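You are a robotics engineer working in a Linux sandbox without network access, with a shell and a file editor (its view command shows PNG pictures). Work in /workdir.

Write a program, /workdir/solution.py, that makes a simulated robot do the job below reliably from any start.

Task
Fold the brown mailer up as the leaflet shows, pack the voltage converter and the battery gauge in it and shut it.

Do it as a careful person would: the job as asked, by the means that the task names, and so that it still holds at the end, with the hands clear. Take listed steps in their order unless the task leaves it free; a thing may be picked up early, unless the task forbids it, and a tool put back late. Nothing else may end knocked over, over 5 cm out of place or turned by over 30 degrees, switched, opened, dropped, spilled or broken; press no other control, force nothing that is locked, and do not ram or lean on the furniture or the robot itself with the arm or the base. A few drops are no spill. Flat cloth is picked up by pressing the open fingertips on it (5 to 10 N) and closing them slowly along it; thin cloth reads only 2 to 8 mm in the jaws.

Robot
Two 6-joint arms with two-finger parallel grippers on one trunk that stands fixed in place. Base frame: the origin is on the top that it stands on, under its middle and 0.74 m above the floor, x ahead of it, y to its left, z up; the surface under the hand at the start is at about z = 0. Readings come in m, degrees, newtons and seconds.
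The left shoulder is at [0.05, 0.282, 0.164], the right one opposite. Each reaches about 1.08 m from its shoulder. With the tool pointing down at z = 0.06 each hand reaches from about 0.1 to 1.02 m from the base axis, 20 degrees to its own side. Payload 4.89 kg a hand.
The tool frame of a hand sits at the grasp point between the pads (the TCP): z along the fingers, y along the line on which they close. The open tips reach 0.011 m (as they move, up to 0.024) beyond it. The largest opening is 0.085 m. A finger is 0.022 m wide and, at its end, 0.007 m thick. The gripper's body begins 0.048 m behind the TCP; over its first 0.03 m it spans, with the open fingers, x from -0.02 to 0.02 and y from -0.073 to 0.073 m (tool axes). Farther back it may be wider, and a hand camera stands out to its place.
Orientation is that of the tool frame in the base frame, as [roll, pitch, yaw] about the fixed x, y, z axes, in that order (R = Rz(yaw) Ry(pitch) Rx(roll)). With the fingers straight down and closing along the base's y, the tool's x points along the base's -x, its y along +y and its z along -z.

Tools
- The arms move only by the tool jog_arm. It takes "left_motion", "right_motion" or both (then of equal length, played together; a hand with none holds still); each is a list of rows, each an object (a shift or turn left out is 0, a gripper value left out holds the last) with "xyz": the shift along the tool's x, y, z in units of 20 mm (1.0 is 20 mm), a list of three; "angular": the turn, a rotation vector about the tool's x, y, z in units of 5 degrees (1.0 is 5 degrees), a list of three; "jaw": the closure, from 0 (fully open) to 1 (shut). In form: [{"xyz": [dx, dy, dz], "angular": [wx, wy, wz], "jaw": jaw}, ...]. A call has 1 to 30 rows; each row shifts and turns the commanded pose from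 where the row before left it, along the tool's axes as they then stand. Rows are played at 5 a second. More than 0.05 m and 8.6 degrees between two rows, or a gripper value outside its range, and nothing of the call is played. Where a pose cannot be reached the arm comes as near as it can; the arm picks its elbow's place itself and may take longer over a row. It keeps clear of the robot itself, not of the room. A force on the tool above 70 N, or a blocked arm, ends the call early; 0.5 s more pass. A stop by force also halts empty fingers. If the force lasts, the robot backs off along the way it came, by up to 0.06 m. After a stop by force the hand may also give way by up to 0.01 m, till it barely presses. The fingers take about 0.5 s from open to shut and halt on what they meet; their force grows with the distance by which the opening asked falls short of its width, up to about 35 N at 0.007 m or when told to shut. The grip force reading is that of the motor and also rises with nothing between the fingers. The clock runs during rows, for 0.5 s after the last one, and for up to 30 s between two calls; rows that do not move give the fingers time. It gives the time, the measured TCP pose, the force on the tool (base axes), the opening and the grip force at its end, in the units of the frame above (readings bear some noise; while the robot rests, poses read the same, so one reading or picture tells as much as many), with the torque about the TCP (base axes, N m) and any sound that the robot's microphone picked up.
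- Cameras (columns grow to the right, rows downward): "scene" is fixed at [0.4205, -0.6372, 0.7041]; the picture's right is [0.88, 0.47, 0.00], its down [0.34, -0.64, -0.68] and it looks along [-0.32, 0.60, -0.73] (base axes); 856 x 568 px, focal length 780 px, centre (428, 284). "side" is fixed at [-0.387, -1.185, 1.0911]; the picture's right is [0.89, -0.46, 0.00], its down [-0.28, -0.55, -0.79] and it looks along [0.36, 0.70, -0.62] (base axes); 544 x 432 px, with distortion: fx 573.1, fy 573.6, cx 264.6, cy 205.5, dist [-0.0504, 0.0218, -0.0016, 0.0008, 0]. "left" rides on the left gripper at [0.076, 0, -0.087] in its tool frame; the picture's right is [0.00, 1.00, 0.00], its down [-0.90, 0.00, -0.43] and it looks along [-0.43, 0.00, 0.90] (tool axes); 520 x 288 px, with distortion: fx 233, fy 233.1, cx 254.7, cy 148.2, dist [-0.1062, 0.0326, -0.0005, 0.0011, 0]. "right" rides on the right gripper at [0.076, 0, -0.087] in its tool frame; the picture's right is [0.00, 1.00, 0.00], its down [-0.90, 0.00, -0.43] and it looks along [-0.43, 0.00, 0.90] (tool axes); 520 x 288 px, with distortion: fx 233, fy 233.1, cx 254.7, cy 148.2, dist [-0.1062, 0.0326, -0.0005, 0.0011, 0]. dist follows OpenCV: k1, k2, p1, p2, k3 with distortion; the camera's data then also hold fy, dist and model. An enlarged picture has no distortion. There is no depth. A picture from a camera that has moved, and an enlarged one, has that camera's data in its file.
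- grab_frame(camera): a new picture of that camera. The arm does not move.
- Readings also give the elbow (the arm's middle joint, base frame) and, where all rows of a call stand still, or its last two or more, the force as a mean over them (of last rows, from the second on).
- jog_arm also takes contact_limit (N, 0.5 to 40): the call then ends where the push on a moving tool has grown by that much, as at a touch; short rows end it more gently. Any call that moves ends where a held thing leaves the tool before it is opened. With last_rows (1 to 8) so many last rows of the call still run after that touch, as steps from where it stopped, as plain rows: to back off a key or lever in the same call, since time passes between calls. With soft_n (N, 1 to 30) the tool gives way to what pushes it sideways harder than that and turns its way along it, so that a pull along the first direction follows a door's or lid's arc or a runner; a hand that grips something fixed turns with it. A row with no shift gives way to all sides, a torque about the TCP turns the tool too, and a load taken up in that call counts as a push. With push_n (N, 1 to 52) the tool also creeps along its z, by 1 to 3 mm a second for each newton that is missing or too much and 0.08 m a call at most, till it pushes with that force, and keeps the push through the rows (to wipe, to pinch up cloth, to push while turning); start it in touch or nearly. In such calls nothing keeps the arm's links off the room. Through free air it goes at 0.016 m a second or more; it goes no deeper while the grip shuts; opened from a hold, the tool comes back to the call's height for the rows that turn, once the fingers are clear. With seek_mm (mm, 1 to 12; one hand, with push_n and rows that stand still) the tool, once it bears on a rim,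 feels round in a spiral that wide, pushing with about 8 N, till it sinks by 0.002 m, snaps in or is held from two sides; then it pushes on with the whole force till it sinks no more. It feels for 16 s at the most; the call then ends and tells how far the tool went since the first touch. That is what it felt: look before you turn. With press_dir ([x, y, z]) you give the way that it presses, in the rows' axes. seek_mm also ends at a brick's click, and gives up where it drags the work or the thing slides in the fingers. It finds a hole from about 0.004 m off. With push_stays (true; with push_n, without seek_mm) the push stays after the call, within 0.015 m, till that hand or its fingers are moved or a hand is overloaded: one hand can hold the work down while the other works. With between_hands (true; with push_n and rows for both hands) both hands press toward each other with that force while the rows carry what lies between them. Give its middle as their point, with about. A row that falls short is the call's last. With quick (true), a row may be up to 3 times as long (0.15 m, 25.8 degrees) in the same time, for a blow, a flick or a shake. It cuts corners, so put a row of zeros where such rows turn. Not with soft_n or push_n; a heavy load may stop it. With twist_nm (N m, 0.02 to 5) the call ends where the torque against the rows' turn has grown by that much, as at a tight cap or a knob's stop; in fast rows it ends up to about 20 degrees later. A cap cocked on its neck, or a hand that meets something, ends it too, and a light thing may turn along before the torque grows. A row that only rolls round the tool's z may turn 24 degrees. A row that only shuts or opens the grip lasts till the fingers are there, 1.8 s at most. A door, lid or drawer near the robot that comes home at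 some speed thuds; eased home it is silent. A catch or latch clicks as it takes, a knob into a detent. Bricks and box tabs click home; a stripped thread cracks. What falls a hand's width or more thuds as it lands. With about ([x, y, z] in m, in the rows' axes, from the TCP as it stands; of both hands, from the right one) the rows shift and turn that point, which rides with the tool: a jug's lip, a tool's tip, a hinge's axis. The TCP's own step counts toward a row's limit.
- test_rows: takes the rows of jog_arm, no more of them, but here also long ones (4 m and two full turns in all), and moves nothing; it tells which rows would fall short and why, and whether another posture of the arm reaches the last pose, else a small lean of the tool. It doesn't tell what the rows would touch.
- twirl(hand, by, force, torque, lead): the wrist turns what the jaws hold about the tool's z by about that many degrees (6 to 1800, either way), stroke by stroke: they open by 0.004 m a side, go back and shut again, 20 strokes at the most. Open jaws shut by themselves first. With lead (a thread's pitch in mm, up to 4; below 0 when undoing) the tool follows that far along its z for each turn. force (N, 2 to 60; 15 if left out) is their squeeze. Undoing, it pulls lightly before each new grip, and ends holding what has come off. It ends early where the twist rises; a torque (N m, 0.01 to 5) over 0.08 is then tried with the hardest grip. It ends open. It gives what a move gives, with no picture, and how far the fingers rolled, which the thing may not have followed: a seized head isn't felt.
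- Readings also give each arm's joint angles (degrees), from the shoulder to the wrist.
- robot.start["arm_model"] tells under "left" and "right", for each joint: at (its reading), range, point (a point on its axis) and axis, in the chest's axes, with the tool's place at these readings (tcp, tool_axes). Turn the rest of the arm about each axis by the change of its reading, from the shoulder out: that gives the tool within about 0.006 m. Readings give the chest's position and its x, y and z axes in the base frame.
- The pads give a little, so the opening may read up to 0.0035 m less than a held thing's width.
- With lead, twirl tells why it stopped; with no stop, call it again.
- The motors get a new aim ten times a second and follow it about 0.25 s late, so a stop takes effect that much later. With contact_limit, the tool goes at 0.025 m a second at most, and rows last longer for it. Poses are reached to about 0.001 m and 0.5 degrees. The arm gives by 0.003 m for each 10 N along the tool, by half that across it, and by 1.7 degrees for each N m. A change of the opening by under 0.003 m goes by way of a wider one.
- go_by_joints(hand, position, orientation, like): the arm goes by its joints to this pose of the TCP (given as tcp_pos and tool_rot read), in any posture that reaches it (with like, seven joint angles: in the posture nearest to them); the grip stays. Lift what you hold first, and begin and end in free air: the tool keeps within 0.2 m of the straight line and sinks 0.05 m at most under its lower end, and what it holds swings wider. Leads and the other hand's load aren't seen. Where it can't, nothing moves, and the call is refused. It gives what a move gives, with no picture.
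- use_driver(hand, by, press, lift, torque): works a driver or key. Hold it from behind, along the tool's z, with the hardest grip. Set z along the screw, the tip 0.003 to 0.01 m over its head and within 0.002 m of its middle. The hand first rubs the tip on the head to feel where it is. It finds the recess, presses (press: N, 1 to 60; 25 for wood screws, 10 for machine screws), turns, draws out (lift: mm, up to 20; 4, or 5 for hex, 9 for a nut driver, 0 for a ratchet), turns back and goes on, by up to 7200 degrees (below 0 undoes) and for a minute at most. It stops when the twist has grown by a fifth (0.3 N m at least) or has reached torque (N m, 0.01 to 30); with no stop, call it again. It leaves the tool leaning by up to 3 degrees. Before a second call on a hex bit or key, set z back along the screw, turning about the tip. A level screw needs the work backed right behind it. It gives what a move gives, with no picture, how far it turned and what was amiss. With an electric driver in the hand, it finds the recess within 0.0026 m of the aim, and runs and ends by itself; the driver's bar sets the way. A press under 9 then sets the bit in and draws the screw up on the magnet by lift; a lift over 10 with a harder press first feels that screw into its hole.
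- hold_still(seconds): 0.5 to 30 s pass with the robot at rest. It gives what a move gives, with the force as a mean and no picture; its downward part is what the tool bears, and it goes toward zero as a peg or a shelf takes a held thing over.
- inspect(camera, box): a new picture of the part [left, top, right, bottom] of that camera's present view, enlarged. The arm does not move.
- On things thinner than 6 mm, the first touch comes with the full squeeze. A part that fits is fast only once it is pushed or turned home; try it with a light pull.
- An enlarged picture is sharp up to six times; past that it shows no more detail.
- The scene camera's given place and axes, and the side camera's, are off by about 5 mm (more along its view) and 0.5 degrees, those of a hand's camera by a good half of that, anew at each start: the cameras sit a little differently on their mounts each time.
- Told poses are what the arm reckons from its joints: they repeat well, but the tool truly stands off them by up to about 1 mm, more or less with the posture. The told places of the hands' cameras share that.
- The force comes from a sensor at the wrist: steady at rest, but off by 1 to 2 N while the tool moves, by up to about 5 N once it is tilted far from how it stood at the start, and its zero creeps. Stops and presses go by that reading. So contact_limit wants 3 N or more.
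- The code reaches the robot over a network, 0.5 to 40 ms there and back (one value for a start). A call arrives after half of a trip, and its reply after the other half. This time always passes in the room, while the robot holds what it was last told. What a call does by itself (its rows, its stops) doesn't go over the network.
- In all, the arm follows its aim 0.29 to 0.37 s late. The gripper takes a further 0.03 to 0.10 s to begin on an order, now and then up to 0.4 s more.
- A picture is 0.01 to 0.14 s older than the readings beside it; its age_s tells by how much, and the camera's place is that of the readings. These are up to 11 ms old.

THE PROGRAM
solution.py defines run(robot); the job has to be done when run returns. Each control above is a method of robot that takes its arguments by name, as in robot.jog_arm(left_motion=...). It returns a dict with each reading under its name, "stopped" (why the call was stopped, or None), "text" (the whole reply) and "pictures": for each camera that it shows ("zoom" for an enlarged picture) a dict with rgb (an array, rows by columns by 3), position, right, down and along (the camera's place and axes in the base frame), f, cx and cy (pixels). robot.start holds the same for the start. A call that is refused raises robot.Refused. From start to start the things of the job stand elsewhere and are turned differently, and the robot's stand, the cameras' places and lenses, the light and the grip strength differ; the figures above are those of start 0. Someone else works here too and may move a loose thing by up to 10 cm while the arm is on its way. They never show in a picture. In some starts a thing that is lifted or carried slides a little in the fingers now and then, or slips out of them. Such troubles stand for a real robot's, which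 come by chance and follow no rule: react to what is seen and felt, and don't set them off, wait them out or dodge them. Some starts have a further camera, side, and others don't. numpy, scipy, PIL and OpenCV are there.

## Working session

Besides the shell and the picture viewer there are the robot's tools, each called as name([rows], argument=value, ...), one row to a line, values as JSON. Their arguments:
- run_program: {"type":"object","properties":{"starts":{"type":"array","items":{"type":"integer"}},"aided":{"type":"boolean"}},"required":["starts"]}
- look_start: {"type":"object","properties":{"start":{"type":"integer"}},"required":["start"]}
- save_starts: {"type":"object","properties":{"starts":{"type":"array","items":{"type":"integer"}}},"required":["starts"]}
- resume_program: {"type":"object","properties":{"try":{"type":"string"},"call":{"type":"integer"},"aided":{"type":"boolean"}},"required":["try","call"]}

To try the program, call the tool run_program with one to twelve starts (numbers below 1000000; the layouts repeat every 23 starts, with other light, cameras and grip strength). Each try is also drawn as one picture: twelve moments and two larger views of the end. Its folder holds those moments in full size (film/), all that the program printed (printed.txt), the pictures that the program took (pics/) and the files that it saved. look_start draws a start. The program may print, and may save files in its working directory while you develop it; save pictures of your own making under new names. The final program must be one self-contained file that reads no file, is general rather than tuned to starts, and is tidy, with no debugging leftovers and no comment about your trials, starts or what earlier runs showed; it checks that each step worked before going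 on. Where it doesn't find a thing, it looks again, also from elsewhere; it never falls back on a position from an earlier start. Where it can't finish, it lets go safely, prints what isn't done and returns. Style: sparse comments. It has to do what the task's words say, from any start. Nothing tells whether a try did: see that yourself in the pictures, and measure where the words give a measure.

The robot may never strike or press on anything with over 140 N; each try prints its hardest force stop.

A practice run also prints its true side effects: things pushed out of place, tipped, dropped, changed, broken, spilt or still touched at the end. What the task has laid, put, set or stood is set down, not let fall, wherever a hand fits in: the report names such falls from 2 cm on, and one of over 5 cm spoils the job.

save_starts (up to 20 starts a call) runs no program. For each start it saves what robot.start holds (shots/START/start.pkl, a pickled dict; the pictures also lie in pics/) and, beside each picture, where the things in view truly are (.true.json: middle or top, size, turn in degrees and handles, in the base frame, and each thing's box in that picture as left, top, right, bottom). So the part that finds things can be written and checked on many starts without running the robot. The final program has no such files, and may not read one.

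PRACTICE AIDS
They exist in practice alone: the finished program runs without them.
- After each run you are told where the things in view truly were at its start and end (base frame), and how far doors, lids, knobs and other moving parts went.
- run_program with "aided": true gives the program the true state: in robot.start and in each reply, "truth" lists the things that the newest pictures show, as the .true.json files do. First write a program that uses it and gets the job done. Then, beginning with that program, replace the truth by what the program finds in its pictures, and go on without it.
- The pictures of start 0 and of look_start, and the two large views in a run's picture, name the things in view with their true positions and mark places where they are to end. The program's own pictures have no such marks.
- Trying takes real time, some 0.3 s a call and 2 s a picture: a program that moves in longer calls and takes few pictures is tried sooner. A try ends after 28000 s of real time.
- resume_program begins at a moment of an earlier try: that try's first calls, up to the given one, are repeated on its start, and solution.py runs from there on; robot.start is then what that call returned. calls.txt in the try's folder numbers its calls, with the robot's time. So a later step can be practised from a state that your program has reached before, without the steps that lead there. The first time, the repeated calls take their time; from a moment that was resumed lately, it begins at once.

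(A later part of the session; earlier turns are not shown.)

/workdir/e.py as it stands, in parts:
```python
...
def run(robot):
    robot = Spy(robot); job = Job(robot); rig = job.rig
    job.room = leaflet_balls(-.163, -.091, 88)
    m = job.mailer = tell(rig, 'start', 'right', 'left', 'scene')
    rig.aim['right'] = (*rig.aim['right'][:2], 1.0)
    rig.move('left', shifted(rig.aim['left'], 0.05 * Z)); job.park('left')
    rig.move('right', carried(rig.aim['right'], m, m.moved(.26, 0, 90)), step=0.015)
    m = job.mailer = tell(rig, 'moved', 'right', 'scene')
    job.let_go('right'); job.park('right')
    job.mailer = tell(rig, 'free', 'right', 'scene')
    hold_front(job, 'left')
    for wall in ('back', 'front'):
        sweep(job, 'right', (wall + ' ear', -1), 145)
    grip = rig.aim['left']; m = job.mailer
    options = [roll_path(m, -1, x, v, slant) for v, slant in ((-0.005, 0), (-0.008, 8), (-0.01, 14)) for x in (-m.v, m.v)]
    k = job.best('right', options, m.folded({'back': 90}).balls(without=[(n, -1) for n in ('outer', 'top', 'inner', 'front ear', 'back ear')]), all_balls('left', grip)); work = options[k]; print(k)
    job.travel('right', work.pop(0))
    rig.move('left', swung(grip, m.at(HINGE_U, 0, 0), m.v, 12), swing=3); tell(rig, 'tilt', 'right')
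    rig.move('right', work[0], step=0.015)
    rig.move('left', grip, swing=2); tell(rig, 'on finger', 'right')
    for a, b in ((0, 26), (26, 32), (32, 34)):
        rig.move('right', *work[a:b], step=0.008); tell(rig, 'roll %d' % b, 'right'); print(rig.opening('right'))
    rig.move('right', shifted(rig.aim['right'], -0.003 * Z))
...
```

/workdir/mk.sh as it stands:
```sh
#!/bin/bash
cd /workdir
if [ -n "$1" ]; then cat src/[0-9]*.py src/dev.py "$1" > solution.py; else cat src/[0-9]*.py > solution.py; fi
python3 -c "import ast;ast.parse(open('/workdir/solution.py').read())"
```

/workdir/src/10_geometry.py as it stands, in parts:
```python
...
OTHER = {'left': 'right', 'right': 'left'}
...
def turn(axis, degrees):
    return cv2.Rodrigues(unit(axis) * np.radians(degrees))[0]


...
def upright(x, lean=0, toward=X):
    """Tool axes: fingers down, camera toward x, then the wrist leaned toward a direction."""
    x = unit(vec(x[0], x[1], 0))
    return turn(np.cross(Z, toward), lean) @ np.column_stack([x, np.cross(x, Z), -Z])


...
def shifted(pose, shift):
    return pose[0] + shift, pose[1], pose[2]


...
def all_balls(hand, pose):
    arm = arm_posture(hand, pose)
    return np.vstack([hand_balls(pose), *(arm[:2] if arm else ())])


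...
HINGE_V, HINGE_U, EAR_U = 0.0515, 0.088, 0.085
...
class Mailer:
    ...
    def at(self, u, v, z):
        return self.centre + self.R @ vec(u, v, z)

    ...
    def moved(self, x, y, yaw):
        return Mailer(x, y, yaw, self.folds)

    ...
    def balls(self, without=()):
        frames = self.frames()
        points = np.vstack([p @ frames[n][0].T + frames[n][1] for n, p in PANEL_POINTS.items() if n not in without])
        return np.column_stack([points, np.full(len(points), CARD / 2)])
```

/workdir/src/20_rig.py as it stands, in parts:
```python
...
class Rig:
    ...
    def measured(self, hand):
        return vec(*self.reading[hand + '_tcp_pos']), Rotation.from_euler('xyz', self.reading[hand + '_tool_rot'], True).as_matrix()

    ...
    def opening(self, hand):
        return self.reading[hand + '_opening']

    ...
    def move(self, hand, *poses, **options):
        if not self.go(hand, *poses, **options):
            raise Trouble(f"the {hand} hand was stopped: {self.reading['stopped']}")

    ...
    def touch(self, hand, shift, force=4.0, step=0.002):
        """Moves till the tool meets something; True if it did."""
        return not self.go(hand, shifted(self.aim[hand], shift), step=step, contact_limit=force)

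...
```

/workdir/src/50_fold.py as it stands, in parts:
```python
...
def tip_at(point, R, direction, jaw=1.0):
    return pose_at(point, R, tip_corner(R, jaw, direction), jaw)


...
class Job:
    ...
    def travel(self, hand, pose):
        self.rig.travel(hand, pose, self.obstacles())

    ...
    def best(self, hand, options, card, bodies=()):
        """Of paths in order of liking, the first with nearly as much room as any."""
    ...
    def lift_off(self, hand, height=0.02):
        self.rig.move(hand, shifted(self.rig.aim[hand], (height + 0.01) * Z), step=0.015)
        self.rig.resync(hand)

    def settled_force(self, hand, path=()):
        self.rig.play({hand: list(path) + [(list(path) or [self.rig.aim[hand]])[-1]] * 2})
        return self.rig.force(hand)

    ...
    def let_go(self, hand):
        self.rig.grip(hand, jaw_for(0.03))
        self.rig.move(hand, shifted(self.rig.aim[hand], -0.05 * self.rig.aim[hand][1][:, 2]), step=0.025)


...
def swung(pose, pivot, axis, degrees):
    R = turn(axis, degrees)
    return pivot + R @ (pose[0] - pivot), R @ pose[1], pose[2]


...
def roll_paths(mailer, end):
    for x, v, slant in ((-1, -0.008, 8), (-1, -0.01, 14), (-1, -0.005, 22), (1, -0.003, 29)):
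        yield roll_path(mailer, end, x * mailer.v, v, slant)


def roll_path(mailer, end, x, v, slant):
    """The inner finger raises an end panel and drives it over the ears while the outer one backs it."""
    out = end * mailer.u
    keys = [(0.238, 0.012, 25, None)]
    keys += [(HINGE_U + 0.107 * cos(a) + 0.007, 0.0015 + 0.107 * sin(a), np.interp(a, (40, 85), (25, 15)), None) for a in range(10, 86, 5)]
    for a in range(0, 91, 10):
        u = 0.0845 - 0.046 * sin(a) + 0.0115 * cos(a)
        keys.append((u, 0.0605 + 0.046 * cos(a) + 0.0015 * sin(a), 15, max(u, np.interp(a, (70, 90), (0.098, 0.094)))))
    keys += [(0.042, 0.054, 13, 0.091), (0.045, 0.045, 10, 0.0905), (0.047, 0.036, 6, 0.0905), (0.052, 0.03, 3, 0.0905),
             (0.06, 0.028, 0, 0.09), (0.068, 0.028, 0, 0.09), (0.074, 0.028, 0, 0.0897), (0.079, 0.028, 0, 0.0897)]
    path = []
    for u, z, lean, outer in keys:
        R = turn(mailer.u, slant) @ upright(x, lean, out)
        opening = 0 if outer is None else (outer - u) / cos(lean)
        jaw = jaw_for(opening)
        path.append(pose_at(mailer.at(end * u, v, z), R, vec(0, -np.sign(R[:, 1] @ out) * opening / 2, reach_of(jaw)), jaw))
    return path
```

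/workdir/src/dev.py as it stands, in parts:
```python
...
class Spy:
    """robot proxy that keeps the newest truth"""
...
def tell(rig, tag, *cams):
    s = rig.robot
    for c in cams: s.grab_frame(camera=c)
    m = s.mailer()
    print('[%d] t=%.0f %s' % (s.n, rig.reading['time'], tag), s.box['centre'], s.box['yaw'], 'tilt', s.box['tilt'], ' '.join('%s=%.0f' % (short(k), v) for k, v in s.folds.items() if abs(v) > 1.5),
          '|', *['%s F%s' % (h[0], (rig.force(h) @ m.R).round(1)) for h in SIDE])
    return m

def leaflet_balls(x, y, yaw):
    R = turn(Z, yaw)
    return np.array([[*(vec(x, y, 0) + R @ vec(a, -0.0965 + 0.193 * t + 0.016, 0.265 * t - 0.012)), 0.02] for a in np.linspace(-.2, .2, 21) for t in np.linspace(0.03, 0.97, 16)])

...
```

```bash
cd /workdir; cat lay.py; cat mont.py; cat fake.py; ls shots/1 shots/1/pics; ls runs | tail -20; python3 lay.py
```

```text
import pickle,numpy as np,cv2,json
S=300
def proj(pic,P):
    d=P-pic['position'];z=d@pic['along'];x=d@pic['right']/z;y=d@pic['down']/z
    if 'dist' in pic:
        k1,k2,p1,p2,k3=pic['dist'];r=x*x+y*y;g=1+k1*r+k2*r*r
        x,y=x*g,y*g
    return x*pic['f']+pic['cx'],y*pic.get('fy',pic['f'])+pic['cy']
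if __name__!="__main__": raise SystemExit
tiles=[]
for s in range(23):
    d=pickle.load(open(f'shots/{s}/start.pkl','rb'))
    Y,X=np.meshgrid(np.arange(0.55,-0.55,-1/S),np.arange(0.55,-0.35,-1/S))
    P=np.dstack([X,Y,X*0])
    pic=d['pictures']['scene']
    x,y=proj(pic,P)
    im=cv2.remap(pic['rgb'],x.astype('f4'),y.astype('f4'),cv2.INTER_LINEAR)[...,::-1].copy()
    q=lambda x,y:(int((0.55-y)*S),int((0.55-x)*S))
    for x in (0,0.1,0.2,0.3,0.4): cv2.line(im,q(x,0.55),q(x,0.5),(0,0,255));cv2.line(im,q(x,-0.55),q(x,-0.5),(0,0,255));cv2.line(im,q(x,0.01),q(x,-0.01),(0,0,255))
    t=json.load(open(f'shots/{s}/pics/000_scene.true.json'))['things']
    m=t[0];c=np.array(m['centre'][:2]);a=np.radians(m['yaw']);ex=np.array([np.cos(a),np.sin(a)]);ey=np.array([-ex[1],ex[0]])
    h=[(0,-.11),(.131,-.11),(.131,-.052),(.212,-.048),(.212,.048),(.131,.052),(.131,.11),(.08,.11),(.127,.155),(.127,.187),(.072,.21),(.072,.263),(0,.263)]
    pl=h+[(-u,v) for u,v in h[::-1]]
    cv2.polylines(im,[np.array([q(*(c+u*ex+v*ey)) for u,v in pl])],True,(0,255,0))
    for b in [(0.06,0.42),(0.06,-0.42)]: cv2.circle(im,q(*b),int(0.075*S),(255,255,0))
    cv2.circle(im,q(0,0),int(0.04*S),(255,255,0))
    for o in t:
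        if o['name'] in('voltage converter','battery gauge'): cv2.circle(im,q(*o['centre'][:2]),int(0.035*S),(255,0,255))
    cv2.putText(im,str(s),(5,20),0,0.7,(255,255,255),2)
    tiles.append(im)
tiles+= [tiles[0]*0]*2
cv2.imwrite('v.png',np.vstack([np.hstack(tiles[i*5:i*5+5]) for i in range(5)]))
import sys
from PIL import Image
def mont(files,out,cols=2,scale=1,rot=0):
    ims=[Image.open(f).convert('RGB') for f in files]
    if rot: ims=[i.rotate(rot) for i in ims]
    ims=[i.resize((int(i.width*scale),int(i.height*scale)),Image.LANCZOS) for i in ims]
    w=max(i.width for i in ims);h=max(i.height for i in ims)
    W=Image.new('RGB',(w*cols,h*((len(ims)+cols-1)//cols)))
    for k,i in enumerate(ims): W.paste(i,((k%cols)*w,(k//cols)*h))
    W.save(out)
if __name__=='__main__':
    mont(sys.argv[5:],sys.argv[1],int(sys.argv[2]),float(sys.argv[3]),int(sys.argv[4]))
"""offline dry run: rows are integrated, touches happen after 8 mm"""
import numpy as np, pickle
from scipy.spatial.transform import Rotation as Rot
class Fake:
    class Refused(Exception): pass
    def __init__(s, n=1):
        s.start = pickle.load(open(f'/workdir/shots/{n}/start.pkl', 'rb'))
        s.p = {h: [np.array(s.start[h + '_tcp_pos']), Rot.from_euler('xyz', s.start[h + '_tool_rot'], True).as_matrix(), 0.0] for h in ('left', 'right')}
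        s.t = 0; s.log = []
    def put(s, h, pose):
        s.p[h] = list(pose); s.start = s.reply()
    def reply(s, stopped=None):
        r = {'stopped': stopped, 'text': '', 'time': s.t}
        for h, (p, R, j) in s.p.items():
            r[h + '_tcp_pos'] = p.tolist(); r[h + '_tool_rot'] = Rot.from_matrix(R).as_euler('xyz', True).tolist(); r[h + '_force'] = [0, 0, 0]; r[h + '_opening'] = max(0.0027, 0.085 * (1 - j))
        return r
    def jog_arm(s, contact_limit=None, **kw):
        stop = None
        for h in s.p:
            d = 0
            for row in kw.get(h + '_motion', []):
                p, R, j = s.p[h]; step = np.array(row['xyz']) * 0.02
                assert np.linalg.norm(step) <= 0.05 and np.linalg.norm(row['angular']) * 5 <= 8.6, row
                s.p[h] = [p + R @ step, R @ Rot.from_rotvec(np.radians(np.array(row['angular']) * 5)).as_matrix(), row['jaw']]
                s.log.append((h, tuple(s.p[h])))
                d += np.linalg.norm(step)
                if contact_limit and d > 0.0075: stop = 'touch'; break
        s.t += 0.5 + 0.2 * max(len(kw.get(h + '_motion', [])) for h in s.p)
        return s.reply(stop)
    def hold_still(s, seconds): s.t += seconds; return s.reply()
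shots/1:
pics
start.pkl

shots/1/pics:
000_left.json
000_left.png
000_left.true.json
000_right.json
000_right.png
000_right.true.json
000_scene.json
000_scene.png
000_scene.true.json
000_side.json
000_side.png
000_side.true.json
015_start1
016_start1
016_start2
016_start3
017_start1
018_start1
019_start1
020_start1
021_start1
022_start1
023_start1
024_start1
025_start1
026_start1
027_start1
028_start1
029_start1
030_start1
031_start1
032_start1
```

View /workdir/v.png

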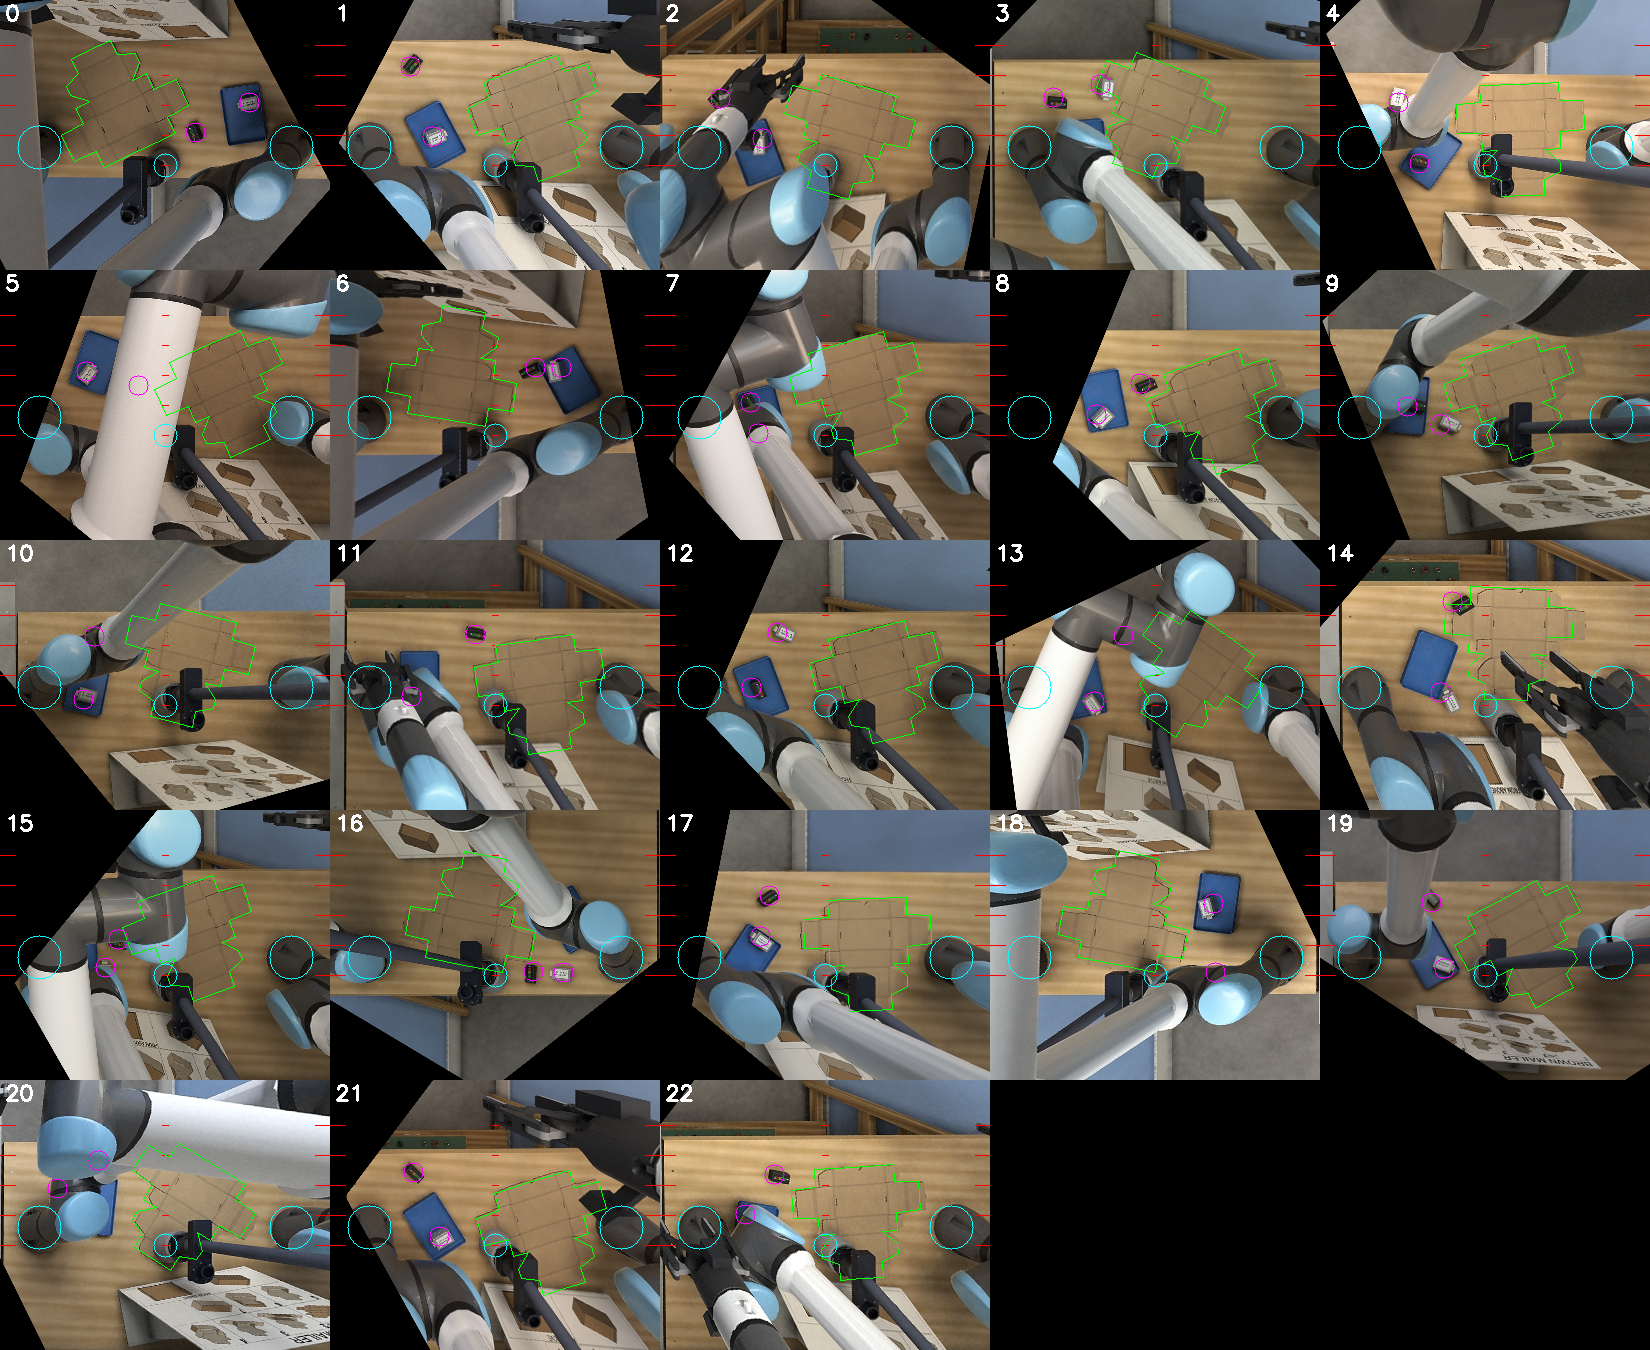

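View /workdir/start0/pics/000_scene.png

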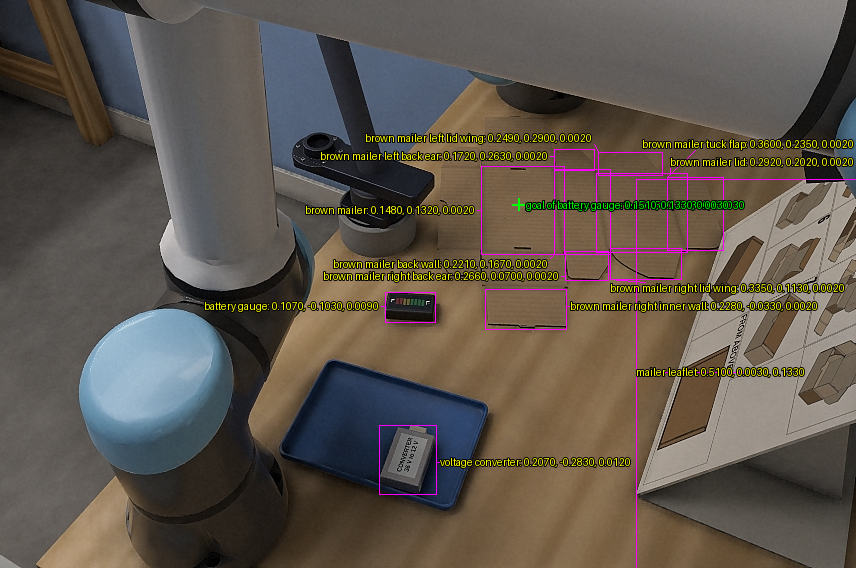

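```bash
cd /workdir; tail -20 runs/032_start1/printed.txt; python3 - <<'E'
s=open('e.py').read()
s=s.replace("m.moved(.26, 0, 90)","m.moved(.24, -.05, 135)")
s=s.replace("options = [roll_path(m, -1, x, v, slant) for v, slant in ((-0.005, 0), (-0.008, 8), (-0.01, 14)) for x in (-m.v, m.v)]","options = list(roll_paths(m, -1))")
s=s.replace("step=0.015)\n    m = job.mailer = tell(rig, 'moved'","step=0.015, swing=4)\n    m = job.mailer = tell(rig, 'moved'")
open('e.py','w').write(s)
E
./mk.sh e.py
```

```text
[3] t=243 start [0.267, -0.151, 0.002] 92.0 tilt 0 t+=80 front=89 i+=100 o+=90 fe+=89 be+=89 back=86 | l F[ 0.3 -0.7  0.2] r F[ 0.7  0.7 -0.1]
[8] t=254 moved [0.26, 0.0, 0.002] 90.0 tilt 0 t+=80 front=89 i+=100 o+=90 fe+=89 be+=89 back=86 be-=-33 | l F[ 0.4 -0.8  0.2] r F[-0.6  0.6  0. ]
[13] t=260 free [0.26, 0.0, 0.002] 90.0 tilt 0 t+=80 front=89 i+=100 o+=90 fe+=89 be+=89 back=86 be-=-33 | l F[ 0.5 -0.7  0.5] r F[ 0.5 -0.3 -1.2]
   room left 0.02
   travel left err [-1.5  0.3 -0.2] [0.1 2.  1.2]
[18] t=268 pinched [0.259, 0.0, 0.002] 90.0 tilt 0 t+=80 front=88 i+=99 o+=90 fe+=89 be+=89 back=86 be-=-33 | l F[ 1.8 -0.5  2.2] r F[ 0.2  0.5 -1.2]
   room right -1.0
Traceback (most recent call last):
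  File "solution.py", line 627, in run
    sweep(job, 'right', (wall + ' ear', -1), 145)
    ~~~~~^^^^^^^^^^^^^^^^^^^^^^^^^^^^^^^^^^^^^^^^
  File "solution.py", line 602, in sweep
    k = job.best(hand, options, m.balls(without=[panel]), all_balls(OTHER[hand], rig.aim[OTHER[hand]])); work = options[k]; print(k)
  File "solution.py", line 421, in best
    raise Trouble(f'the {hand} hand has no room to work')
<run_path>.Trouble: the right hand has no room to work
```

resume_program(try="030_start1", call=127, aided=true)

```text
start 1: the program crashed; ended at 359 s after 64 calls; force stops 0; side effects: none; picture: runs/033_start1/film.png
truly, at the start (base frame, m): brown mailer middle [0.217, -0.124, 0.002], turned 110.0 degrees; voltage converter middle [0.095, 0.209, 0.012], turned -68.0 degrees; brown mailer inside top [0.214, -0.125, 0.003], turned 110.0 degrees; battery gauge middle [0.33, 0.281, 0.009], turned 140.0 degrees; brown mailer left front ear middle [0.328, -0.198, 0.002], turned to -0.0 degrees (shut 90.0, open 0.0); brown mailer front wall middle [0.293, -0.097, 0.002], turned to 0.0 degrees (shut 90.0, open 0.0); brown mailer left inner wall middle [0.279, -0.296, 0.002], turned to -0.0 degrees (shut 90.0, open 0.0); brown mailer left wall top middle [0.268, -0.266, 0.002], turned to -0.0 degrees (shut 90.0, open 0.0)
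truly, at the end (base frame, m): brown mailer middle [0.245, -0.047, 0.002], turned 140.0 degrees; voltage converter middle [0.095, 0.209, 0.012], turned -68.0 degrees; brown mailer inside top [0.242, -0.05, 0.003], turned 140.0 degrees; battery gauge middle [0.33, 0.281, 0.009], turned 140.0 degrees; brown mailer left lid wing middle [0.296, -0.139, 0.109], turned to 1.2 degrees (shut 90.0, open 0.0); brown mailer left wall top middle [0.343, -0.13, 0.047], turned to 61.6 degrees (shut 90.0, open 0.0); brown mailer left inner wall middle [0.322, -0.112, 0.06], turned to 51.9 degrees (shut 90.0, open 0.0); brown mailer left back ear middle [0.292, -0.124, 0.029], turned to 86.9 degrees (shut 90.0, open 0.0); brown mailer left outer wall middle [0.328, -0.117, 0.023], turned to 45.1 degrees (shut 90.0, open 0.0); brown mailer left front ear middle [0.329, -0.081, 0.029], turned to 86.4 degrees (shut 90.0, open 0.0); brown mailer lid middle [0.221, -0.076, 0.109], turned to 13.3 degrees (shut 90.0, open 0.0); brown mailer tuck flap middle [0.233, -0.062, 0.182], turned to -1.3 degrees (shut 90.0, open 0.0); brown mailer back wall middle [0.212, -0.086, 0.031], turned to 91.3 degrees (shut 90.0, open 0.0); brown mailer front wall middle [0.278, -0.008, 0.031], turned to 90.8 degrees (shut 90.0, open 0.0); brown mailer right wall top middle [0.18, 0.008, 0.061], turned to 80.9 degrees (shut 90.0, open 0.0); brown mailer right lid wing middle [0.146, -0.012, 0.109], turned to 0.3 degrees (shut 90.0, open 0.0)
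truly, parts that move: brown mailer left front ear turns from 90 (shut) to 0 (open) degrees: -0 at the start, -0.9 to 147.8 on the way, 86.4 at the end; brown mailer front wall turns from 90 (shut) to 0 (open) degrees: 0 at the start, 0 to 90.8 on the way, 90.8 at the end; brown mailer left inner wall turns from 90 (shut) to 0 (open) degrees: -0 at the start, -0 to 79.1 on the way, 51.9 at the end; brown mailer left wall top turns from 90 (shut) to 0 (open) degrees: -0 at the start, -0 to 99.2 on the way, 61.6 at the end; brown mailer right wall top turns from 90 (shut) to 0 (open) degrees: 79.7 at the start, 79.7 to 80.9 on the way, 80.9 at the end; brown mailer right inner wall turns from 90 (shut) to 0 (open) degrees: 99.5 at the start, 98.3 to 99.5 on the way, 98.3 at the end; brown mailer right outer wall turns from 90 (shut) to 0 (open) degrees: 89.6 at the start, 89.6 to 89.6 on the way, 89.6 at the end; brown mailer right front ear turns from 90 (shut) to 0 (open) degrees: 89.4 at the start, 89.4 to 89.5 on the way, 89.5 at the end
 135.0 tilt 0 t+=80 front=89 i+=99 o+=90 fe-=85 fe+=89 o-=16 back=88 t-=10 be-=83 i-=9 be+=89 | l F[ 2.1 -2.1  0.9] r F[0.5 1.2 0.2]
[40] t=325 roll 26 [0.24, -0.05, 0.002] 135.0 tilt 0 t+=80 front=89 i+=99 o+=90 fe-=90 fe+=89 o-=90 back=88 t-=83 be-=90 i-=10 be+=89 | l F[ 1.1 -1.6  0.2] r F[2.1 0.8 1. ]
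0.0571
[42] t=327 roll 32 [0.24, -0.05, 0.002] 135.0 tilt 0 t+=80 front=89 i+=99 o+=90 fe-=90 fe+=89 o-=90 back=88 t-=99 be-=90 i-=59 be+=89 | l F[ 0.3 -1.8 -0.2] r F[ 2.3 -0.6  2.2]
0.0216
[44] t=328 roll 34 [0.241, -0.051, 0.001] 135.0 tilt 0 t+=80 front=89 i+=99 o+=90 fe-=89 fe+=89 o-=89 back=88 t-=88 be-=89 i-=76 be+=89 | l F[-4.6 -2.3 -2. ] r F[5.8 0.  3.4]
0.0184
[47] t=331 pinch [0.241, -0.051, 0.001] 135.0 tilt 0 t+=80 front=89 i+=99 o+=90 fe-=89 fe+=89 o-=89 back=88 t-=87 be-=89 i-=78 be+=89 | l F[-4.  -1.4 -0.7] r F[ 4.8  0.7 11.6]
0.0184
[52] t=334 free [0.24, -0.05, 0.002] 135.0 tilt 0 t+=80 front=89 i+=99 o+=90 fe-=86 fe+=89 o-=60 back=88 t-=57 be-=86 i-=48 be+=89 | l F[ 1.  -1.8  1. ] r F[ 0.9 -0.2 -1.5]
   room right 0.0185
0
   [54] ['heard: click']
[55] t=342 swept [0.243, -0.048, 0.003] 139.0 tilt 2 t+=81 front=89 i+=98 o+=90 fe-=85 fe+=89 o-=45 lid=28 back=88 t-=65 be-=87 i-=55 be+=90 | l F[ 11.6 -11.2   0.2] r F[-9.6  9.3  6.9]
[58] t=349 rest [0.241, -0.05, 0.004] 136.0 tilt 2 t+=81 front=91 i+=98 o+=90 fe-=85 fe+=90 o-=45 lid=20 back=91 t-=64 be-=87 w-=5 i-=54 be+=90 | l F[ 0.7 -2.9  0.2] r F[ 2.4 -0.3 -0.3]
[64] t=359 free [0.245, -0.047, 0.002] 140.0 tilt 0 t+=81 front=91 i+=98 o+=90 fe-=86 fe+=90 o-=45 lid=13 back=91 t-=62 be-=87 i-=52 be+=90 | l F[ 0.1 -0.8  0.3] r F[ 1.8 -0.2 -0.8]
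   room right 0.0049
Traceback (most recent call last):
  File "solution.py", line 670, in run
    hold_front(job, 'right')
    ~~~~~~~~~~^^^^^^^^^^^^^^
  File "solution.py", line 639, in hold_front
    job.pinch(hand, work)
    ~~~~~~~~~^^^^^^^^^^^^
  File "solution.py", line 480, in pinch
    self.travel(hand, path[0])
    ~~~~~~~~~~~^^^^^^^^^^^^^^^
  File "solution.py", line 405, in travel
    self.rig.travel(hand, pose, self.obstacles())
    ~~~~~~~~~~~~~~~^^^^^^^^^^^^^^^^^^^^^^^^^^^^^^
  File "solution.py", line 366, in travel
    raise Trouble(f'the {hand} hand finds no free way')
<run_path>.Trouble: the right hand finds no free way
```

```bash
cd /workdir; cat runs/033_start1/printed.txt | head -30; ls runs/033_start1/pics; cat runs/033_start1/calls.txt | tail -40 | cut -c1-150
```

```text
[3] t=243 start [0.267, -0.151, 0.002] 92.0 tilt 0 t+=80 front=89 i+=100 o+=90 fe+=89 back=86 be-=-33 | l F[ 0.3 -0.7  0.2] r F[ 0.7  0.7 -0.1]
[8] t=254 moved [0.24, -0.05, 0.002] 135.0 tilt 0 t+=80 front=88 i+=100 o+=90 fe+=89 back=86 be-=-33 | l F[ 0.3 -1.   0.2] r F[1.3 1.1 0. ]
[13] t=262 free [0.24, -0.05, 0.002] 135.0 tilt 0 t+=80 front=88 i+=100 o+=90 fe+=89 back=86 be-=-33 | l F[-0.1 -0.8  0.3] r F[ 0.4 -1.2 -1.1]
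   room left 0.02
[18] t=270 pinched [0.239, -0.05, 0.002] 135.0 tilt 0 t+=80 front=88 i+=99 o+=90 fe+=89 back=86 be-=-33 | l F[ 0.6 -1.   1.5] r F[ 0.6 -0.3 -1. ]
   room right 0.0021
1
[21] t=280 swept [0.239, -0.05, 0.002] 135.0 tilt 0 t+=80 front=89 i+=99 o+=90 fe+=89 back=88 be-=143 be+=89 | l F[ 1.3 -1.6  0.7] r F[ 0.7 -0.1  0.6]
[24] t=287 rest [0.239, -0.05, 0.002] 135.0 tilt 0 t+=80 front=88 i+=99 o+=90 fe+=89 back=88 be-=83 be+=89 | l F[ 0.8 -1.7  0.8] r F[2.8 1.2 0.7]
   room right 0.0114
0
[28] t=299 swept [0.24, -0.05, 0.002] 135.0 tilt 0 t+=80 front=89 i+=99 o+=90 fe-=148 fe+=89 back=88 be-=83 be+=89 | l F[ 1.8 -1.9  0.5] r F[0.6 0.1 0. ]
[31] t=306 rest [0.24, -0.05, 0.002] 135.0 tilt 0 t+=80 front=89 i+=99 o+=90 fe-=85 fe+=89 back=88 be-=83 be+=89 | l F[ 0.7 -1.6  1.2] r F[ 1.9 -0.1 -1. ]
   room right 0.0182
0
[34] t=311 tilt [0.239, -0.048, 0.02] 135.0 tilt 12 t+=80 front=89 i+=99 o+=90 fe-=85 fe+=89 back=88 be-=83 be+=89 | l F[ 1.  -1.7  1.5] r F[2.3 0.8 0.7]
[37] t=314 on finger [0.24, -0.05, 0.002] 135.0 tilt 0 t+=80 front=89 i+=99 o+=90 fe-=85 fe+=89 o-=16 back=88 t-=10 be-=83 i-=9 be+=89 | l F[ 2.1 -2.1  0.9] r F[0.5 1.2 0.2]
[40] t=325 roll 26 [0.24, -0.05, 0.002] 135.0 tilt 0 t+=80 front=89 i+=99 o+=90 fe-=90 fe+=89 o-=90 back=88 t-=83 be-=90 i-=10 be+=89 | l F[ 1.1 -1.6  0.2] r F[2.1 0.8 1. ]
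0.0571
[42] t=327 roll 32 [0.24, -0.05, 0.002] 135.0 tilt 0 t+=80 front=89 i+=99 o+=90 fe-=90 fe+=89 o-=90 back=88 t-=99 be-=90 i-=59 be+=89 | l F[ 0.3 -1.8 -0.2] r F[ 2.3 -0.6  2.2]
0.0216
[44] t=328 roll 34 [0.241, -0.051, 0.001] 135.0 tilt 0 t+=80 front=89 i+=99 o+=90 fe-=89 fe+=89 o-=89 back=88 t-=88 be-=89 i-=76 be+=89 | l F[-4.6 -2.3 -2. ] r F[5.8 0.  3.4]
0.0184
[47] t=331 pinch [0.241, -0.051, 0.001] 135.0 tilt 0 t+=80 front=89 i+=99 o+=90 fe-=89 fe+=89 o-=89 back=88 t-=87 be-=89 i-=78 be+=89 | l F[-4.  -1.4 -0.7] r F[ 4.8  0.7 11.6]
0.0184
[52] t=334 free [0.24, -0.05, 0.002] 135.0 tilt 0 t+=80 front=89 i+=99 o+=90 fe-=86 fe+=89 o-=60 back=88 t-=57 be-=86 i-=48 be+=89 | l F[ 1.  -1.8  1. ] r F[ 0.9 -0.2 -1.5]
   room right 0.0185
0
   [54] ['heard: click']
[55] t=342 swept [0.243, -0.048, 0.003] 139.0 tilt 2 t+=81 front=89 i+=98 o+=90 fe-=85 fe+=89 o-=45 lid=28 back=88 t-=65 be-=87 i-=55 be+=90 | l F[ 11.6 -11.2   0.2] r F[-9.6  9.3  6.9]
161_scene.json
161_scene.png
162_right.json
162_right.png
163_left.json
163_left.png
164_scene.json
164_scene.png
168_right.json
168_right.png
169_scene.json
169_scene.png
173_right.json
173_right.png
174_scene.json
174_scene.png
179_left.json
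179_left.png
183_right.json
183_right.png
186_right.json
186_right.png
191_right.json
191_right.png
194_right.json
194_right.png
198_right.json
198_right.png
201_right.json
201_right.png
204_right.json
204_right.png
207_right.json
207_right.png
209_right.json
209_right.png
212_right.json
212_right.png
215_left.json
215_left.png
216_right.json
216_right.png
217_scene.json
217_scene.png
220_right.json
220_right.png
223_right.json
223_right.png
228_left.json
228_left.png
229_right.json
229_right.png
230_scene.json
230_scene.png
152 294.1 s jog_arm
153 295.0 s jog_arm
154 299.4 s jog_arm
155 299.5 s grab_frame
156 304.0 s hold_still
157 306.5 s jog_arm
158 306.5 s grab_frame
159 308.9 s jog_arm
160 310.6 s jog_arm
161 310.6 s grab_frame
162 311.9 s jog_arm
163 314.0 s jog_arm
164 314.0 s grab_frame
165 320.7 s jog_arm
166 325.3 s jog_arm
167 325.3 s grab_frame
168 327.2 s jog_arm
169 327.2 s grab_frame
170 328.3 s jog_arm
171 328.3 s grab_frame
172 329.2 s jog_arm
173 330.7 s jog_arm
174 330.7 s grab_frame
175 332.9 s jog_arm
176 333.9 s jog_arm
177 334.0 s grab_frame
178 334.0 s grab_frame
179 334.0 s grab_frame
180 337.8 s jog_arm
181 342.1 s jog_arm
182 342.1 s grab_frame
183 346.6 s hold_still
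184 349.1 s jog_arm
185 349.1 s grab_frame
186 350.4 s jog_arm
187 351.7 s jog_arm
188 358.6 s jog_arm
189 358.6 s grab_frame
190 358.6 s grab_frame
191 358.6 s grab_frame
```

```bash
cd /workdir; P=runs/033_start1/pics; python3 mont.py v.png 2 1.5 0 $P/204_right.png $P/207_right.png $P/209_right.png $P/212_right.png $P/215_left.png $P/216_right.png; grep -h "roll\|pinch\|free" runs/030_start1/printed.txt -A1 | cut -c1-200
```

```text
[25] t=227 roll 21 [0.267, -0.151, 0.003] 92.0 tilt 1 front=89 t+=29 i+=14 o+=90 fe+=90 be+=90 back=84 be-=-33 | l F[ 2.6 -1.   3.6] r F[-1.1  0.9  2.7]
0.0355
[27] t=230 roll 26 [0.267, -0.151, 0.003] 92.0 tilt 1 front=89 t+=85 i+=10 o+=89 fe+=89 be+=90 back=84 be-=-33 | l F[1.2 0.5 2.9] r F[0.3 0.3 3. ]
0.0576
[29] t=232 roll 30 [0.267, -0.151, 0.002] 92.0 tilt 1 front=89 t+=94 i+=47 o+=90 fe+=90 be+=90 back=84 be-=-33 | l F[-0.1 -0.2  3.5] r F[0.2 1.  2.8]
0.0376
[31] t=233 roll 32 [0.267, -0.151, 0.002] 92.0 tilt 1 front=89 t+=97 i+=62 o+=90 fe+=90 be+=90 back=86 be-=-33 | l F[-1.7 -0.1  1.4] r F[0.6 1.3 4. ]
0.0219
--
[34] t=236 roll 33 [0.267, -0.151, 0.002] 92.0 tilt 0 front=89 t+=78 i+=92 o+=89 fe+=89 be+=90 back=86 be-=-33 | l F[ 2.1 -0.4  1. ] r F[-0.9  1.6 -0.6]
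0.0163
--
[37] t=238 roll 34 [0.267, -0.151, 0.002] 92.0 tilt 0 front=89 t+=78 i+=102 o+=90 fe+=90 be+=90 back=86 be-=-33 | l F[ 0.8 -0.3  0. ] r F[0.1 1.2 0.1]
0.0112
--
[41] t=241 pinch [0.267, -0.151, 0.002] 92.0 tilt 0 front=89 t+=79 i+=101 o+=90 fe+=90 be+=90 back=86 be-=-33 | l F[ 2.9 -0.2  0.3] r F[-2.4  0.8 -0.1]
0.0092
[46] t=243 free [0.267, -0.151, 0.002] 92.0 tilt 0 front=89 t+=80 i+=100 o+=90 fe+=89 be+=90 back=86 be-=-33 | l F[-0.  -0.6  0.3] r F[ 0.7  0.5 -0.2]
```

View /workdir/v.png

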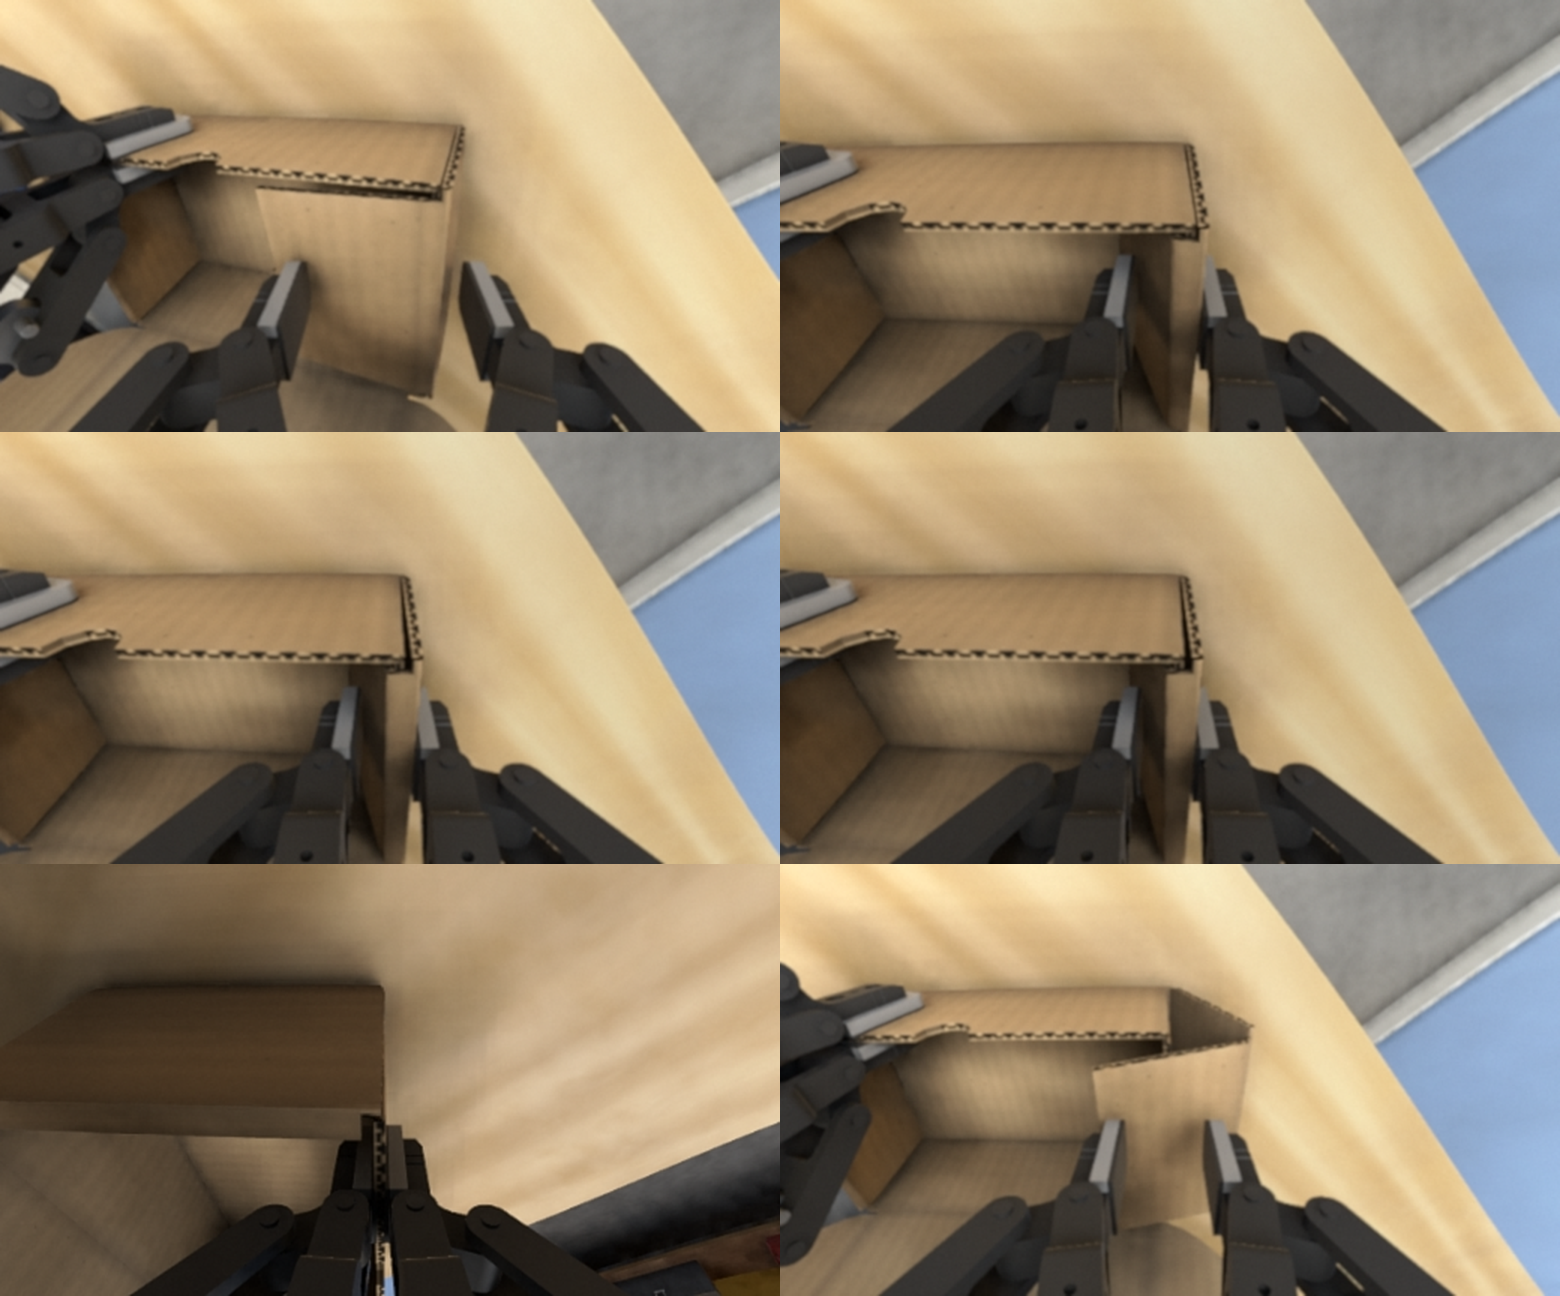

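```bash
cd /workdir; python3 - <<'E'
s=open('src/50_fold.py').read()
s=s.replace("""(0.06, 0.028, 0, 0.09), (0.068, 0.028, 0, 0.09), (0.074, 0.028, 0, 0.0897), (0.079, 0.028, 0, 0.0897)]""","""(0.06, 0.027, 0, 0.09), (0.067, 0.028, 0, 0.09), (0.074, 0.032, 0, 0.0897), (0.079, 0.034, 0, 0.0897)]""")
open('src/50_fold.py','w').write(s)
E
cat > e.py <<'E'
def seat(job, hand, end):
    rig, m = job.rig, job.mailer
    options = [[tip_at(m.at(end * 0.0815, v, z), turn(m.u, slant) @ upright(x * m.v), -Z) for z in (0.085, 0.068)] for v, slant in ((-.01, 10), (-.01, 20)) for x in (-1, 1)]
    path = options[job.best(hand, options, m.balls(), all_balls(OTHER[hand], rig.aim[OTHER[hand]]))]
    job.travel(hand, path[0]); rig.move(hand, path[1])
    rig.touch(hand, -0.012 * Z); tell(rig, 'touch %.4f' % rig.aim[hand][0][2], hand)
    for k in range(5):
        job.settled_force(hand, [shifted(rig.aim[hand], -0.0015 * Z)]); tell(rig, 'press %.4f' % rig.measured(hand)[0][2], hand)
    job.lift_off(hand); tell(rig, 'off', hand)

def run(robot):
    robot = Spy(robot); job = Job(robot); rig = job.rig
    job.room = leaflet_balls(-.163, -.091, 88)
    m = job.mailer = tell(rig, 'start', 'right', 'left')
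    rig.aim['left'] = (*rig.aim['left'][:2], 1.0)
    grip = rig.aim['left']
    work = list(roll_paths(m, -1))[0]
    job.travel('right', work.pop(0))
    rig.move('left', swung(grip, m.at(HINGE_U, 0, 0), m.v, 12), swing=3)
    rig.move('right', work[0], step=0.015)
    rig.move('left', grip, swing=2)
    for a, b in ((0, 32), (32, 33), (33, 34), (34,35)):
        rig.move('right', *work[a:b], step=0.008); tell(rig, 'roll %d' % b, 'right'); print(rig.opening('right'))
    rig.grip('right', 1, 4); tell(rig, 'pinch', 'right'); print(rig.opening('right'))
    job.let_go('right'); job.mailer = tell(rig, 'free', 'left', 'right')
    seat(job, 'right', -1)
    tell(rig, 'end', 'scene')
E
./mk.sh e.py
```

```text
(no output)
```

resume_program(try="033_start1", call=158, aided=true)

```text
start 1: the program crashed; ended at 330 s after 14 calls; force stops 0; side effects: post mailer front is still touched; post mailer left side is still touched; post mailer left inner is still touched; picture: runs/034_start1/film.png
truly, at the start (base frame, m): brown mailer middle [0.217, -0.124, 0.002], turned 110.0 degrees; voltage converter middle [0.095, 0.209, 0.012], turned -68.0 degrees; brown mailer inside top [0.214, -0.125, 0.003], turned 110.0 degrees; battery gauge middle [0.33, 0.281, 0.009], turned 140.0 degrees; brown mailer left front ear middle [0.328, -0.198, 0.002], turned to -0.0 degrees (shut 90.0, open 0.0); brown mailer front wall middle [0.293, -0.097, 0.002], turned to 0.0 degrees (shut 90.0, open 0.0); brown mailer left inner wall middle [0.279, -0.296, 0.002], turned to -0.0 degrees (shut 90.0, open 0.0); brown mailer left wall top middle [0.268, -0.266, 0.002], turned to -0.0 degrees (shut 90.0, open 0.0)
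truly, at the end (base frame, m): brown mailer middle [0.24, -0.05, 0.002], turned 135.0 degrees; voltage converter middle [0.095, 0.209, 0.012], turned -68.0 degrees; brown mailer inside top [0.237, -0.053, 0.004], turned 135.0 degrees; battery gauge middle [0.33, 0.281, 0.009], turned 140.0 degrees; brown mailer left wall top middle [0.3, -0.11, 0.063], turned to 76.1 degrees (shut 90.0, open 0.0); brown mailer left inner wall middle [0.298, -0.107, 0.035], turned to 103.0 degrees (shut 90.0, open 0.0); brown mailer left outer wall middle [0.303, -0.112, 0.033], turned to 89.7 degrees (shut 90.0, open 0.0); brown mailer left front ear middle [0.321, -0.089, 0.031], turned to 89.5 degrees (shut 90.0, open 0.0); brown mailer front wall middle [0.277, -0.013, 0.031], turned to 89.0 degrees (shut 90.0, open 0.0); brown mailer left back ear middle [0.279, -0.131, 0.032], turned to 89.5 degrees (shut 90.0, open 0.0); brown mailer right front ear middle [0.201, 0.031, 0.03], turned to 89.4 degrees (shut 90.0, open 0.0); brown mailer right inner wall middle [0.182, 0.008, 0.033], turned to 99.2 degrees (shut 90.0, open 0.0); brown mailer right wall top middle [0.18, 0.011, 0.062], turned to 80.0 degrees (shut 90.0, open 0.0); brown mailer right outer wall middle [0.177, 0.013, 0.032], turned to 89.6 degrees (shut 90.0, open 0.0); brown mailer left lid wing middle [0.27, -0.159, 0.112], turned to 0.0 degrees (shut 90.0, open 0.0); brown mailer right back ear middle [0.159, -0.011, 0.031], turned to 89.4 degrees (shut 90.0, open 0.0)
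truly, parts that move: brown mailer left front ear turns from 90 (shut) to 0 (open) degrees: -0 at the start, -0.9 to 147.8 on the way, 89.5 at the end; brown mailer front wall turns from 90 (shut) to 0 (open) degrees: 0 at the start, 0 to 89 on the way, 89 at the end; brown mailer left inner wall turns from 90 (shut) to 0 (open) degrees: -0 at the start, -0 to 103.5 on the way, 103 at the end; brown mailer left wall top turns from 90 (shut) to 0 (open) degrees: -0 at the start, -0 to 99 on the way, 76.1 at the end; brown mailer right wall top turns from 90 (shut) to 0 (open) degrees: 79.7 at the start, 79.7 to 80 on the way, 80 at the end; brown mailer right inner wall turns from 90 (shut) to 0 (open) degrees: 99.5 at the start, 99.2 to 99.5 on the way, 99.2 at the end; brown mailer right outer wall turns from 90 (shut) to 0 (open) degrees: 89.6 at the start, 89.6 to 89.6 on the way, 89.6 at the end; brown mailer right front ear turns from 90 (shut) to 0 (open) degrees: 89.4 at the start, 89.4 to 89.4 on the way, 89.4 at the end
[2] t=306 start [0.24, -0.05, 0.002] 135.0 tilt 0 front=89 fe+=89 fe-=85 i+=99 t+=80 o+=90 be-=83 be+=89 | l F[ 0.7 -1.7  1. ] r F[ 1.6 -0.1 -1. ]
[9] t=326 roll 32 [0.24, -0.05, 0.002] 135.0 tilt 0 front=89 fe+=89 fe-=90 i+=99 o-=90 t-=99 t+=80 o+=90 be-=90 i-=59 be+=89 back=88 | l F[-0.8 -0.4  0.2] r F[ 1.9 -0.9 -0.2]
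0.0228
[11] t=328 roll 33 [0.241, -0.051, 0.003] 135.0 tilt 1 front=89 fe+=89 fe-=89 i+=99 o-=89 t-=88 t+=80 o+=90 be-=89 i-=76 be+=89 back=88 | l F[-1.6 -0.7  2.1] r F[ 3.  -0.9 -2.8]
0.0189
   [12] stopped: stopped in row 1 (right hand): the held thing left the tool; the comma
[14] t=330 roll 34 [0.24, -0.05, 0.002] 135.0 tilt 0 front=89 fe+=89 fe-=90 i+=99 o-=90 t-=76 t+=80 o+=90 be-=90 i-=103 be+=89 back=88 | l F[ 0.8 -1.6  1.4] r F[ 0.4  0.1 -2.4]
0.01
Traceback (most recent call last):
  File "solution.py", line 649, in run
    rig.move('right', *work[a:b], step=0.008); tell(rig, 'roll %d' % b, 'right'); print(rig.opening('right'))
    ~~~~~~~~^^^^^^^^^^^^^^^^^^^^^^^^^^^^^^^^^
  File "solution.py", line 328, in move
    if not self.go(hand, *poses, **options):
           ~~~~~~~^^^^^^^^^^^^^^^^^^^^^^^^^
  File "solution.py", line 325, in go
    return self.play({hand: through([self.aim[hand], *poses], step=step, swing=swing)}, **options)
           ~~~~~~~~~^^^^^^^^^^^^^^^^^^^^^^^^^^^^^^^^^^^^^^^^^^^^^^^^^^^^^^^^^^^^^^^^^^^^^^^^^^^^^^
  File "solution.py", line 303, in play
    paths = {h: list(path) + [path[-1]] * (count - len(path)) for h, path in paths.items()}
                              ~~~~^^^^
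IndexError: list index out of range
```

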